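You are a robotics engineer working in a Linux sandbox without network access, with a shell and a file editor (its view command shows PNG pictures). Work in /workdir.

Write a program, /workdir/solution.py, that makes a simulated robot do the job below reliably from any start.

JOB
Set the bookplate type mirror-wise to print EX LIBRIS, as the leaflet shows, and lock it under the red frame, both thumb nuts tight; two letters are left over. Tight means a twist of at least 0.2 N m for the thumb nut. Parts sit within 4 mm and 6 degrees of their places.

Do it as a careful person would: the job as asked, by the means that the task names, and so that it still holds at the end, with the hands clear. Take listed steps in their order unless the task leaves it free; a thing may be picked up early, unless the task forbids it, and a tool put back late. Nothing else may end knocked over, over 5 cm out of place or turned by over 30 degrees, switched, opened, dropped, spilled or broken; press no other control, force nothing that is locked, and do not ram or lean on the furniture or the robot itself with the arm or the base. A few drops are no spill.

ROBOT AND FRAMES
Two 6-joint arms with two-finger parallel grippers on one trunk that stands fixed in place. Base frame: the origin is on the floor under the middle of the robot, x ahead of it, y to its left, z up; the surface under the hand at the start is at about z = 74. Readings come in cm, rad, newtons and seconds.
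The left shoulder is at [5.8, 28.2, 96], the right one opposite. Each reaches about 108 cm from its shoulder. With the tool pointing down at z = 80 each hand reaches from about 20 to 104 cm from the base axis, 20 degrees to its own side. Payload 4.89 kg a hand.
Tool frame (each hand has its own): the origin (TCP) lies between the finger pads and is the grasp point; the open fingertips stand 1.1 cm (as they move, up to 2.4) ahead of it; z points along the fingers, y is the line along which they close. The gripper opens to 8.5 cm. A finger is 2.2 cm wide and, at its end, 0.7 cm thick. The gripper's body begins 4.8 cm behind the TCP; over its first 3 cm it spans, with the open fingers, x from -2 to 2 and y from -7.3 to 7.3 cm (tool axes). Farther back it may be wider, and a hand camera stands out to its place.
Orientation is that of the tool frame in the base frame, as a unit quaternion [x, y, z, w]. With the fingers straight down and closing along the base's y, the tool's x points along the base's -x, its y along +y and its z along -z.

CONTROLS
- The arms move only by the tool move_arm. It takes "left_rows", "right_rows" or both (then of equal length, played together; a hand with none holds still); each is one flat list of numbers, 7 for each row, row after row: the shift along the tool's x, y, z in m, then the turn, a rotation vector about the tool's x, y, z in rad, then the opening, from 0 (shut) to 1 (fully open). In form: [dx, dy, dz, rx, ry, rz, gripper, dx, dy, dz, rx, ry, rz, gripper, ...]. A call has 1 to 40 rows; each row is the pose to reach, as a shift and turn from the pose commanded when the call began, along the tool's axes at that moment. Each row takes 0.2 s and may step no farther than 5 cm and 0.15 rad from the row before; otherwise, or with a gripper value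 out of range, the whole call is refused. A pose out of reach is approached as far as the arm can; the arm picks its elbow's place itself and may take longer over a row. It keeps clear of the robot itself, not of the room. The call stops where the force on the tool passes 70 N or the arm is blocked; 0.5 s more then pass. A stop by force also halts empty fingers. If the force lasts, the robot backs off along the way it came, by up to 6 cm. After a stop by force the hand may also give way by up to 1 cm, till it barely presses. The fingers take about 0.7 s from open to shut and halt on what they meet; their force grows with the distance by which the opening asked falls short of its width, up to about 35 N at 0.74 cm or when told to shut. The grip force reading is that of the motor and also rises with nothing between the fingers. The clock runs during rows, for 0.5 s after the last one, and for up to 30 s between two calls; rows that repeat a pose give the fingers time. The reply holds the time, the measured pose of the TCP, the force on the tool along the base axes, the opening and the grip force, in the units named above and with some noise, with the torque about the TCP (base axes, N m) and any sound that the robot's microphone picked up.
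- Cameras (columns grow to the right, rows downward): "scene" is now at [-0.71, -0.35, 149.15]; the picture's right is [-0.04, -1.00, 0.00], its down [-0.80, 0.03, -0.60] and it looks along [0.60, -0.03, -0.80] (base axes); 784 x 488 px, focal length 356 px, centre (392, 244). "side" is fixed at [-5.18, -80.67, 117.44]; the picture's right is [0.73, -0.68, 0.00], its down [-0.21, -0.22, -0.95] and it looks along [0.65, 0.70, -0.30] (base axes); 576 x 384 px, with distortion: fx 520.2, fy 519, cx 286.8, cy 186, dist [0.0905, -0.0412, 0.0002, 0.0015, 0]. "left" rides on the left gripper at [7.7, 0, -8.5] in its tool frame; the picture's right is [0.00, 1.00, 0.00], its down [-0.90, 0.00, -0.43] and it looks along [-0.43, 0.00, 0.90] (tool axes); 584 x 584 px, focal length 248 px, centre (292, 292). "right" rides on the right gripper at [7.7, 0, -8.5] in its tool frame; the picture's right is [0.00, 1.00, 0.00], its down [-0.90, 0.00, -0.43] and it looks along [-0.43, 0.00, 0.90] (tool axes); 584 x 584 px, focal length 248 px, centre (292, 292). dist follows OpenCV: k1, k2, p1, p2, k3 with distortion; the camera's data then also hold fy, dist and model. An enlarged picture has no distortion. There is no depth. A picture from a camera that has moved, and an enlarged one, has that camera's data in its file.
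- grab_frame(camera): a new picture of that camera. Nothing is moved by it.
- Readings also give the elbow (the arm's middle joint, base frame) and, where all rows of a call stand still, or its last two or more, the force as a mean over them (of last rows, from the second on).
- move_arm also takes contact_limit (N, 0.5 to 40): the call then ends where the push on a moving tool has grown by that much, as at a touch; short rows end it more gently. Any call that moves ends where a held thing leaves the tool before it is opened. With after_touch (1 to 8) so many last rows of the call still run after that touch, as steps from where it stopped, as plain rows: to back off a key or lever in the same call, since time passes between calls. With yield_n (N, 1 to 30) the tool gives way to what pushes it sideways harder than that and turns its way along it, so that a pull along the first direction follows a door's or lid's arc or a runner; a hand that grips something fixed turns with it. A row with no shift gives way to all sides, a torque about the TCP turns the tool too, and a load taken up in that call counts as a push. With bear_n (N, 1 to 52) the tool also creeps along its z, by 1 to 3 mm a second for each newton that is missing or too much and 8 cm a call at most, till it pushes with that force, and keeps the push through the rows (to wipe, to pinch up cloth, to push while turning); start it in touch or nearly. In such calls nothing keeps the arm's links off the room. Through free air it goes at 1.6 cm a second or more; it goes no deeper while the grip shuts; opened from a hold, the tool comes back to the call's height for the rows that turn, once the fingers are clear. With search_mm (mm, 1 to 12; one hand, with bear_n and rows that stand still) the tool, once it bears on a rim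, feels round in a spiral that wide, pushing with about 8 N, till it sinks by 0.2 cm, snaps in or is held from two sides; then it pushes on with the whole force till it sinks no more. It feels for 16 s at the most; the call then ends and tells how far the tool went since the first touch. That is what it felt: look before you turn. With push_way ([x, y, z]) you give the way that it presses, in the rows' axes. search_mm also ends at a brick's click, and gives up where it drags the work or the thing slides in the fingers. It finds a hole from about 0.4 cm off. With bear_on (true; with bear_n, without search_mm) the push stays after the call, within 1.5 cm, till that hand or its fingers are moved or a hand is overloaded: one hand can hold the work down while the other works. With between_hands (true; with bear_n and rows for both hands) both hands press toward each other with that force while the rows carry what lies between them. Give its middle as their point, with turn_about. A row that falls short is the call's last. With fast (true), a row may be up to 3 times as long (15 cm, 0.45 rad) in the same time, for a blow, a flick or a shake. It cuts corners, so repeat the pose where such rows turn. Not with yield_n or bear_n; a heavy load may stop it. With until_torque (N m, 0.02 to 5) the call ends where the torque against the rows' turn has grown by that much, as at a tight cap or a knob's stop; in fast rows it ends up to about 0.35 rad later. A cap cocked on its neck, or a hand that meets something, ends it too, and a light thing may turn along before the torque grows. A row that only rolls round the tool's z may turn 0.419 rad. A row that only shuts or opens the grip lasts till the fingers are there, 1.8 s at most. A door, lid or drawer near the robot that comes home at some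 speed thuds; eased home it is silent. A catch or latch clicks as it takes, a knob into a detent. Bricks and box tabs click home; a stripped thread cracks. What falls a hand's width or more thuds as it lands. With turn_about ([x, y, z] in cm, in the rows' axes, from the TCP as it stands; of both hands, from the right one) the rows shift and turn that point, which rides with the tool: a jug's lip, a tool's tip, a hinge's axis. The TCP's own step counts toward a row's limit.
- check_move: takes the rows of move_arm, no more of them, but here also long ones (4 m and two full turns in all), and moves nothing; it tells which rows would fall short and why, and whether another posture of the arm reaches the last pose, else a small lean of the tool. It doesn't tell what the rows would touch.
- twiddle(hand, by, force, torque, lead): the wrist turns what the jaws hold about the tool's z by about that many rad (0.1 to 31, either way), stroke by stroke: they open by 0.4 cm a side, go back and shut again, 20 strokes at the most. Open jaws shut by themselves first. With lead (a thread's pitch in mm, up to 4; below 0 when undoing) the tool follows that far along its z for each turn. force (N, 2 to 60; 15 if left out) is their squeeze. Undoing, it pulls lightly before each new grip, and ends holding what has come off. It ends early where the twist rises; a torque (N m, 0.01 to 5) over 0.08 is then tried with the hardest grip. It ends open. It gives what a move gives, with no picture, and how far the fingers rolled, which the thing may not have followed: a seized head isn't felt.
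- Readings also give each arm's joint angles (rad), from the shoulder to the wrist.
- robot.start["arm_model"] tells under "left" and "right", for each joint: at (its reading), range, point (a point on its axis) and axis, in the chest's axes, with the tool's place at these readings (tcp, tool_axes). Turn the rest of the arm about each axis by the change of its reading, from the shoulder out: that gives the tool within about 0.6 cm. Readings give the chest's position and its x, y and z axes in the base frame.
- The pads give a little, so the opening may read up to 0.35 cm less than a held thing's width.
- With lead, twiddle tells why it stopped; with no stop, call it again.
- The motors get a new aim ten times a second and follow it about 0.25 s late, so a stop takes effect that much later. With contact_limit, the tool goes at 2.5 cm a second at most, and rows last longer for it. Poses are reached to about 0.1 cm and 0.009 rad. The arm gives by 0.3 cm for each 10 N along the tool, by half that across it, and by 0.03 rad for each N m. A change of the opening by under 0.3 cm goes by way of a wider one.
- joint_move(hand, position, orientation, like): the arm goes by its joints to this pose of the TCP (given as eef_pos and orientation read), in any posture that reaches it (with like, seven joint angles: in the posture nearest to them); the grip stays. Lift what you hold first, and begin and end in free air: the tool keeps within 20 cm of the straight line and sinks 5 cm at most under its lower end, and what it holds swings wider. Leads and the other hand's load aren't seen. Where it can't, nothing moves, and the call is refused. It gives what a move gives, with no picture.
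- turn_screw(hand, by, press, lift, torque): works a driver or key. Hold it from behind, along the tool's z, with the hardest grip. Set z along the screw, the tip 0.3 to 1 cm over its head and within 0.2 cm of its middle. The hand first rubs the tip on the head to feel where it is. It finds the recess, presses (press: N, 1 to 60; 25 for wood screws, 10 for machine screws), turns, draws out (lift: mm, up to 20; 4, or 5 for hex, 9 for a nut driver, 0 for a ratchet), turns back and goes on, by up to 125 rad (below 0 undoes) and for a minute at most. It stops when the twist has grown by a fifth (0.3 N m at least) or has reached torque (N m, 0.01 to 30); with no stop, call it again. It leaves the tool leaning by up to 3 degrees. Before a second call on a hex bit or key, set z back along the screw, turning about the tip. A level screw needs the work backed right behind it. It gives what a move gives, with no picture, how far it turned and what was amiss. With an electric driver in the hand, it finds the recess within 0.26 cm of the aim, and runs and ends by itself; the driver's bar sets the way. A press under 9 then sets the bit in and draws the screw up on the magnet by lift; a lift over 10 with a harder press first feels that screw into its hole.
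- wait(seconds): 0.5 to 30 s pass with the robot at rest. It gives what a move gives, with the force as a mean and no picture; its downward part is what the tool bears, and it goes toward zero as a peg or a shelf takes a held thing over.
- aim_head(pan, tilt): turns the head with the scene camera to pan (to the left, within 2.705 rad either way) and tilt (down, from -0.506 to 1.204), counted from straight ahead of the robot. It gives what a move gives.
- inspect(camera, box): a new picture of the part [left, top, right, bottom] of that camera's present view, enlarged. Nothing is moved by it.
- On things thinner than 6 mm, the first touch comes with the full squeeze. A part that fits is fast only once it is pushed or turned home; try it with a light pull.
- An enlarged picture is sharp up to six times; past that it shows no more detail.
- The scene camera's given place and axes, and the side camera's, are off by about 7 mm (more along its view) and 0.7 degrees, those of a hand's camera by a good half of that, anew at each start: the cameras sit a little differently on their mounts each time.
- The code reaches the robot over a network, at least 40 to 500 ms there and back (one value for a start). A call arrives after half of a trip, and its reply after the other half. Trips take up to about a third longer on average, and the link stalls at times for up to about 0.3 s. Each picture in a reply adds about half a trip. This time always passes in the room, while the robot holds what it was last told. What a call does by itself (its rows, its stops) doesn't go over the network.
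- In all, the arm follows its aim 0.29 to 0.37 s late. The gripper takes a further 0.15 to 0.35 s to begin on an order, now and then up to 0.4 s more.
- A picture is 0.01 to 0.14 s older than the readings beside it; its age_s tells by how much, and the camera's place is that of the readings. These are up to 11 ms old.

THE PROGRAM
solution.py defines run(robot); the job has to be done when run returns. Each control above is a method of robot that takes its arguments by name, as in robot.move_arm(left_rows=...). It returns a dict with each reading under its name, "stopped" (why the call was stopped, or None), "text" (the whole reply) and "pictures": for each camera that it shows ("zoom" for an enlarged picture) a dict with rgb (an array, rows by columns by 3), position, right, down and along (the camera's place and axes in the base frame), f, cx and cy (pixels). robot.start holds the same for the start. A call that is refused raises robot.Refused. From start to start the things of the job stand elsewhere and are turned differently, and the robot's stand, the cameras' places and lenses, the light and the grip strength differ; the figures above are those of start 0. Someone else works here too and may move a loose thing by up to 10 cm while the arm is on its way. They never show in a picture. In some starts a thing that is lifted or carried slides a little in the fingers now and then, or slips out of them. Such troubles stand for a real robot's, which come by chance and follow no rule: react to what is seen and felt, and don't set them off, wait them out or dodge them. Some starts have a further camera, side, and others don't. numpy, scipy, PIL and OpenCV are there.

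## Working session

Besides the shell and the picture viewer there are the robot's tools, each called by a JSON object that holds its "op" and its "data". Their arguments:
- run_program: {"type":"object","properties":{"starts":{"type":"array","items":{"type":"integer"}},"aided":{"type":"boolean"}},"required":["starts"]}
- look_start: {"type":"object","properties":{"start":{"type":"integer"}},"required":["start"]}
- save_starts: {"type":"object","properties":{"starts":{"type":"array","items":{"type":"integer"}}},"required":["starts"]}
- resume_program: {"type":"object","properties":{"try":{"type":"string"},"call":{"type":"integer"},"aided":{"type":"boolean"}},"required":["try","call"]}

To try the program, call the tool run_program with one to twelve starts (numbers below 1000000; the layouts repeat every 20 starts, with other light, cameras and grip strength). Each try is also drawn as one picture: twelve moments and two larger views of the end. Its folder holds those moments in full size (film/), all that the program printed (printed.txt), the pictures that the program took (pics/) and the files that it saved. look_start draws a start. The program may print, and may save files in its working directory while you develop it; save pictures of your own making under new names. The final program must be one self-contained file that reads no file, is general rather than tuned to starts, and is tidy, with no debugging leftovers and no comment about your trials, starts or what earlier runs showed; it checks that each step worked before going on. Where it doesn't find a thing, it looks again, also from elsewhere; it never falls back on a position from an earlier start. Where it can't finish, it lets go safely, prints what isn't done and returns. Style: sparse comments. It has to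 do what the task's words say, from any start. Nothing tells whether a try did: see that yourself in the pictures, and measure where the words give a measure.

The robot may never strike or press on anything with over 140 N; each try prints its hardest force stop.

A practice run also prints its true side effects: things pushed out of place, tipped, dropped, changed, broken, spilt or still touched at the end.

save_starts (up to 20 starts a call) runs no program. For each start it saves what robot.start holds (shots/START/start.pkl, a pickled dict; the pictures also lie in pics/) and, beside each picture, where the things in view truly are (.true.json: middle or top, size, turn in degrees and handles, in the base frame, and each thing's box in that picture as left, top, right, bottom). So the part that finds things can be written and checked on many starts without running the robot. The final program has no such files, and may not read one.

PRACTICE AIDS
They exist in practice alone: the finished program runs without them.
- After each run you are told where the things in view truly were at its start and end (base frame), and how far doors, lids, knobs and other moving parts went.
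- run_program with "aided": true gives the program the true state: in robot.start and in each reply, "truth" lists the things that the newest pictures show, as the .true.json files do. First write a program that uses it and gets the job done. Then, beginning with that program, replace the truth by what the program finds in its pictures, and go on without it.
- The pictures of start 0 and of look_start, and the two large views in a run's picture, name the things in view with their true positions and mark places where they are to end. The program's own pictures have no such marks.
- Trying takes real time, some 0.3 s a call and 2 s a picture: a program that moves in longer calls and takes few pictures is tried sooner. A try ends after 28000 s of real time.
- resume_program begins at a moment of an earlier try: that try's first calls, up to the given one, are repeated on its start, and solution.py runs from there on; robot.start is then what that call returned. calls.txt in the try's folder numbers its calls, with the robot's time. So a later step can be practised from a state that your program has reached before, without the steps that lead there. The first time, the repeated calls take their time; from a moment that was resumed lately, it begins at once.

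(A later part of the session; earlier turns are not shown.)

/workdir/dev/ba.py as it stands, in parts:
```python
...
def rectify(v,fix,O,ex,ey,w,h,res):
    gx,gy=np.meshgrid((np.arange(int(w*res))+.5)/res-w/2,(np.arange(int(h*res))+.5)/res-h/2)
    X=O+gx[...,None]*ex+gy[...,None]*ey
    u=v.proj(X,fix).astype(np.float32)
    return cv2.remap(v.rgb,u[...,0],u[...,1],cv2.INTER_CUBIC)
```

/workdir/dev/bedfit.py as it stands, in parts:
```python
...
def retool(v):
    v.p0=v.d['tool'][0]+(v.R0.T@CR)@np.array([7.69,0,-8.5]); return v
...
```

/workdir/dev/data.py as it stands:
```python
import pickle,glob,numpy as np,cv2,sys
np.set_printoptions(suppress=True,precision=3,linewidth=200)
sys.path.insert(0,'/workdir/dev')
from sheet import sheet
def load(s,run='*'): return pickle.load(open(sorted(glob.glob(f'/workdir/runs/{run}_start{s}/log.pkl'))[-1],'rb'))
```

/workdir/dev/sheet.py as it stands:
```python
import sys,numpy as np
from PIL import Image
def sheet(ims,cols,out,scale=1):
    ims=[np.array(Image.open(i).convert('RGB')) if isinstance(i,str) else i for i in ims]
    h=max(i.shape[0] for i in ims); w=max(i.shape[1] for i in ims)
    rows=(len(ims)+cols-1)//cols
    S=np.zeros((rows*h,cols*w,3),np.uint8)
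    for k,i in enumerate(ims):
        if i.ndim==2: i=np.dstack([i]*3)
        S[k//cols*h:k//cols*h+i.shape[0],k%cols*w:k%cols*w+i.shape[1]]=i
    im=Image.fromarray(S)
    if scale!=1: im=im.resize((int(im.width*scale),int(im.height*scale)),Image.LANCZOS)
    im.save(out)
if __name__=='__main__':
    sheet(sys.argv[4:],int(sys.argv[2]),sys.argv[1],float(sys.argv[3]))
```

View /workdir/my/s.png

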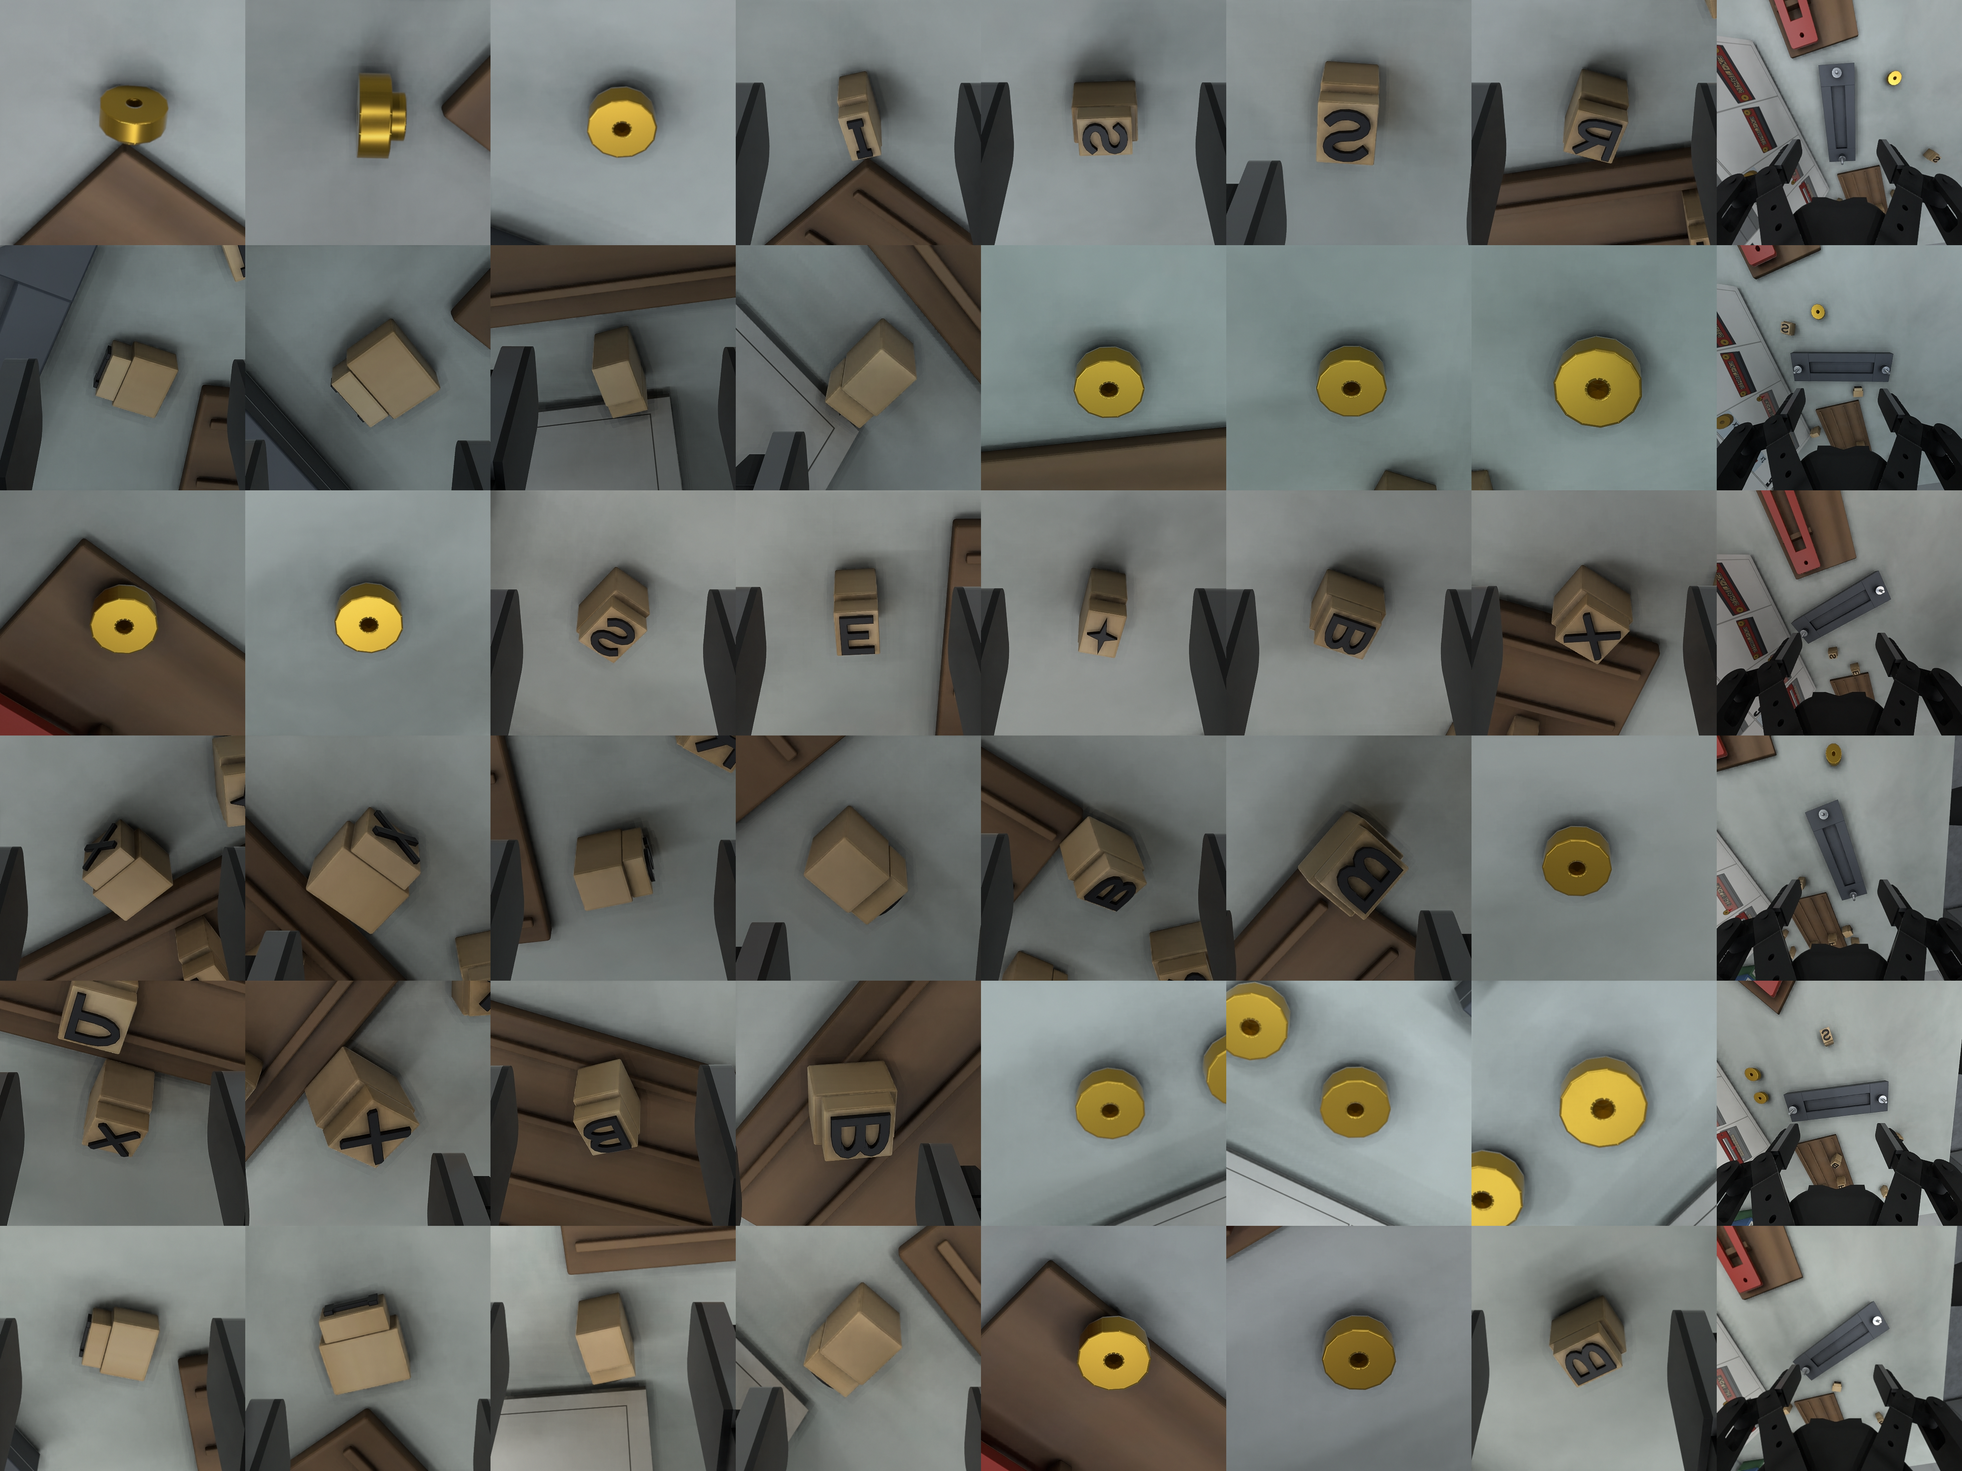

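```bash
cd /workdir; cat > /tmp/a.py <<'E'
import sys; sys.path.insert(0,'dev')
from data import *
ims=[]
for s in(24,25,27,32,37,38):
    L=load(s)
    for cam in('scene','left','right'):
        k=[d for d in L if d['cam']==cam and d['tag'] in('tile','look','near','frame')]
        px=np.concatenate([cv2.GaussianBlur(d['rgb'].astype(np.float32),(0,0),1).reshape(-1,3) for d in k])+2
        l=np.log(px); v=l.mean(1); w=np.median(l[v>np.percentile(v,55)],0)
        print(s,cam,np.exp(w).round())
        l-=w; a=l[:,0]-l[:,1]; b=l[:,1]-l[:,2]
        H=np.histogram2d(b,a,bins=(300,200),range=((-.3,1.2),(-.2,.8)))[0]
        C=np.stack([np.histogram2d(b,a,bins=(300,200),range=((-.3,1.2),(-.2,.8)),weights=px[:,i])[0]/np.maximum(H,1) for i in range(3)],-1)
        im=np.clip(C*1.5,0,255)*np.clip(np.log1p(H)/6,0,1)[...,None]
        im=cv2.resize(im.astype(np.uint8),None,fx=1.6,fy=1.6)
        for x in np.arange(0,.8,.1): cv2.line(im,(int((x+.2)*320),0),(int((x+.2)*320),480),(40,40,90),1)
        for y in np.arange(0,1.2,.1): cv2.line(im,(0,int((y+.3)*320)),(320,int((y+.3)*320)),(40,40,90),1)
        ims.append(im)
sheet([ims[3*i+j] for j in range(3) for i in range(6)],6,'my/s.png')
E
python3 /tmp/a.py
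```

```text
24 scene [160. 165. 163.]
24 left [123. 130. 131.]
24 right [150. 158. 159.]
25 scene [141. 147. 143.]
25 left [112. 122. 123.]
25 right [129. 145. 144.]
27 scene [156. 163. 161.]
27 left [126. 129. 126.]
27 right [128. 137. 134.]
32 scene [146. 161. 161.]
32 left [116. 121. 119.]
32 right [139. 146. 144.]
37 scene [185. 196. 197.]
37 left [135. 140. 136.]
37 right [166. 178. 178.]
38 scene [155. 162. 165.]
38 left [141. 147. 142.]
38 right [131. 136. 137.]
```

View /workdir/my/s.png

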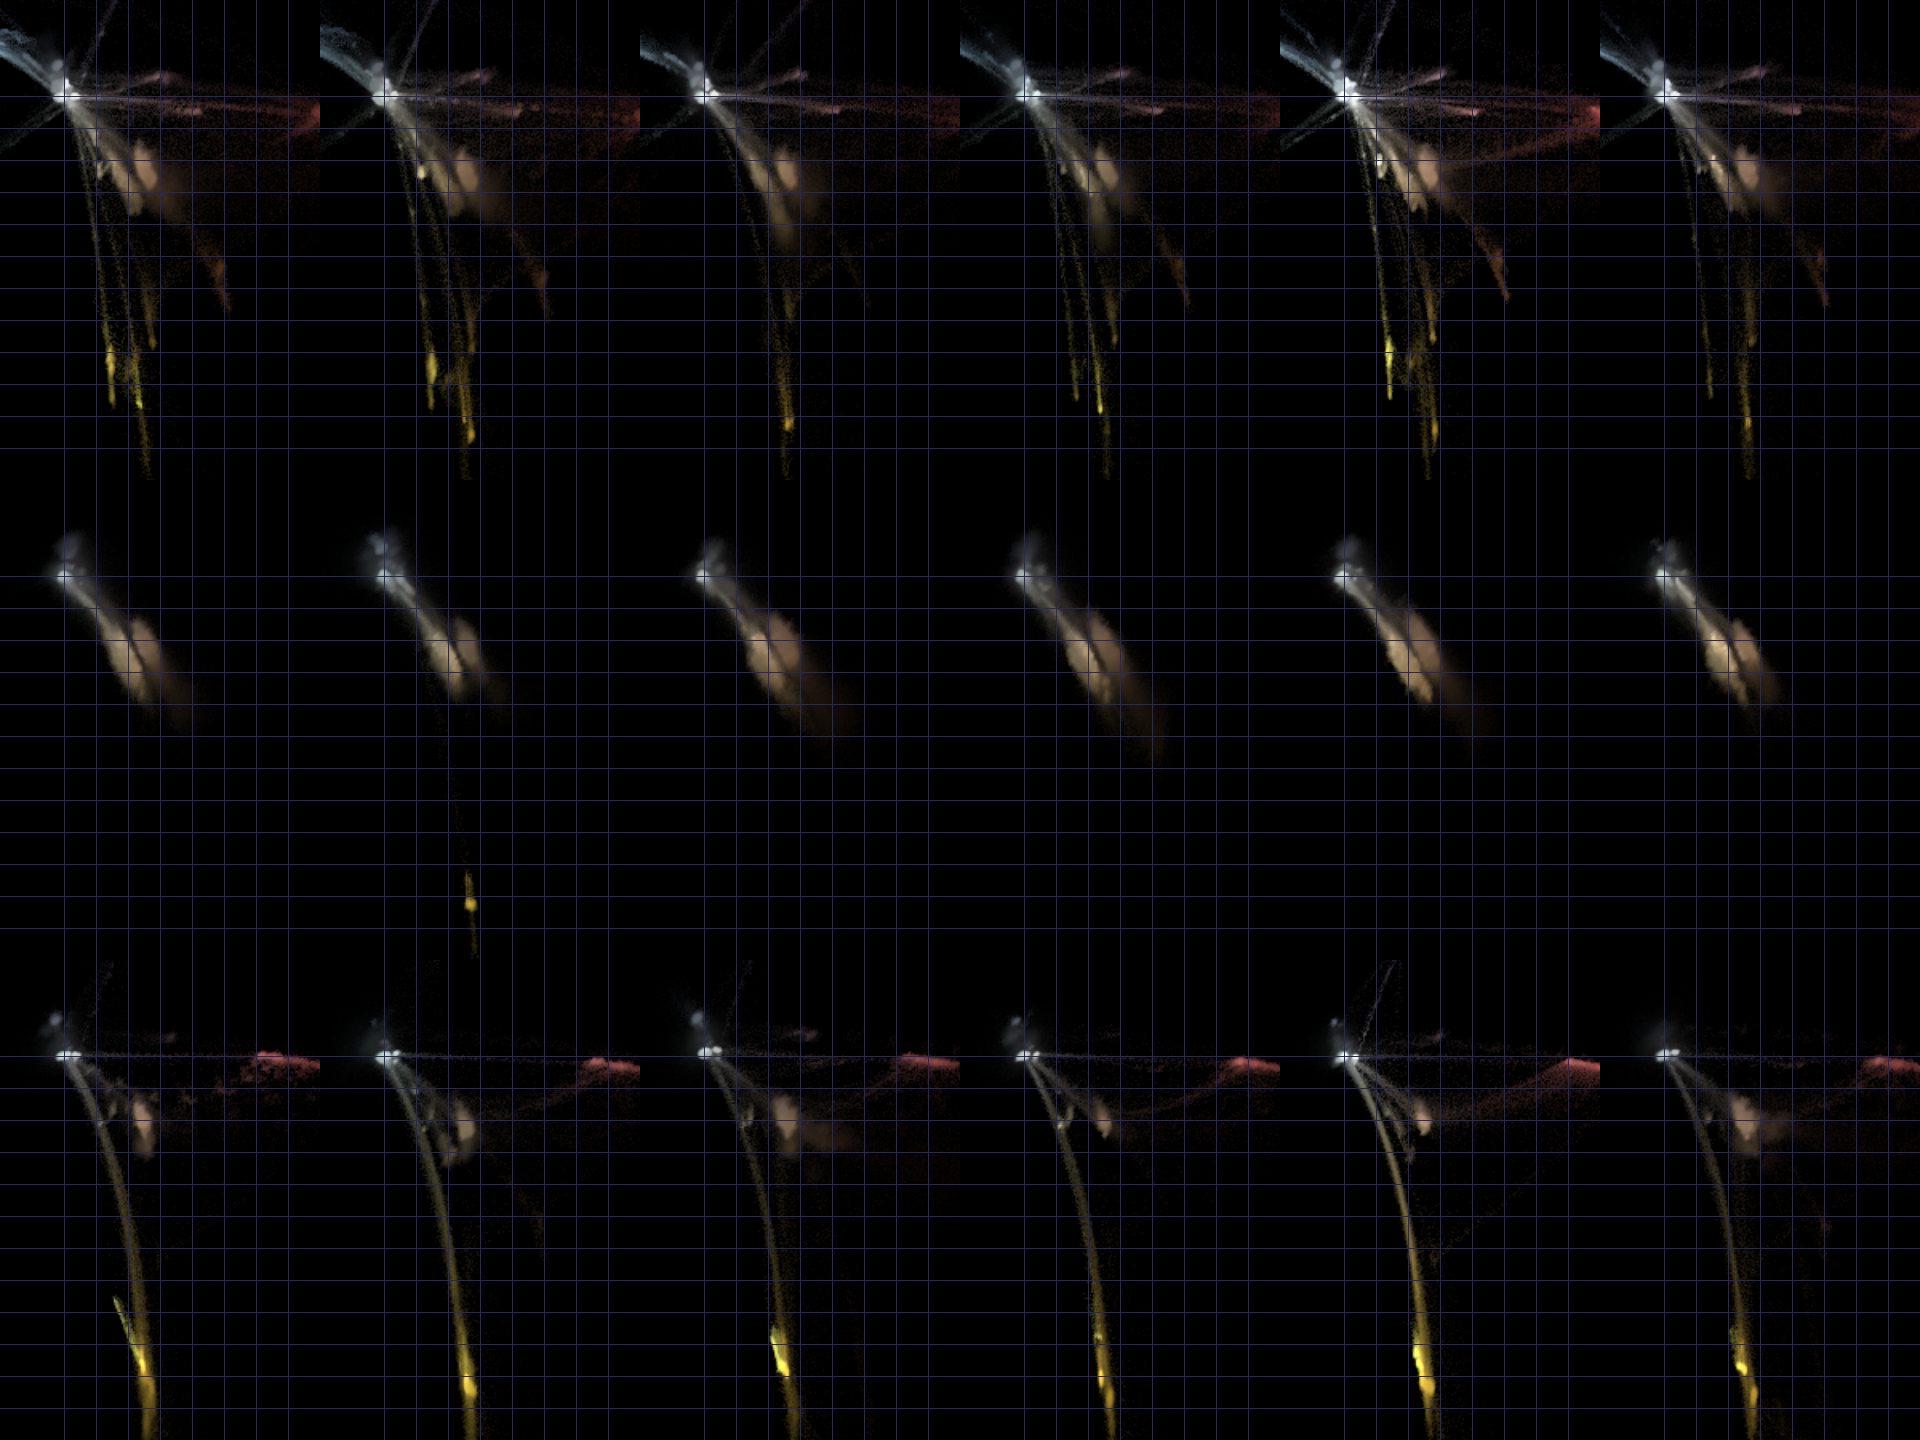

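```bash
cd /workdir; cat >> /tmp/g.py <<'E'
out=[]
for i,im in enumerate(ims):
    if i==7: continue
    im=im.copy()
    for k in range(-6,7):
        c=(0,255,255) if k==0 else (0,120,255) if k%2==0 else (60,60,160); p=int(200+k*25*0.975)
        im[p,::3]=c; im[::3,p]=c
    out.append(im)
import glob
M=pickle.load(open(glob.glob('runs/*_start24/log.pkl')[0],'rb'))
d=[d for d in M if d['tag']=='near' and d['thing']['tilt']][0]; out.append(d['rgb'][92:492,92:492]); print(d['f'],d['position'],d['thing'])
d=[d for d in M if d['tag']=='look' and d['thing']['tilt']][0]; out.append(d['rgb'][92:492,92:492])
sheet(out,4,'my/s.png',1.15)
v=retool(V([d for d in M if d['tag']=='cal'][2])); a=np.radians(-102)
ims=[]
for d in [d for d in M if d['tag']=='cal'][:3]:
    im=rectify(retool(V(d)),np.zeros(6),np.array([62.4,-9,76.1]),np.array([np.cos(a),np.sin(a),0]),-np.array([-np.sin(a),np.cos(a),0]),28,10,40)
    ims.append(np.clip(im*2.2,0,255).astype(np.uint8))
sheet(ims,1,'my/t.png',0.8)
E
python3 /tmp/g.py
```

```text
[ 0.2964 -0.0944 -0.3845 -0.0031  0.0043 -0.0006] 18.53723380461574
1331.1 [ 46.91 -43.27  91.52] {'name': 'thumb nut', 'centre': [52.7, -49.1, 75.3], 'size': [2.8, 2.8, 1.5], 'yaw': -53.0, 'tilt': 90, 'foot_top_z': [73.5, 77.1]}
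```

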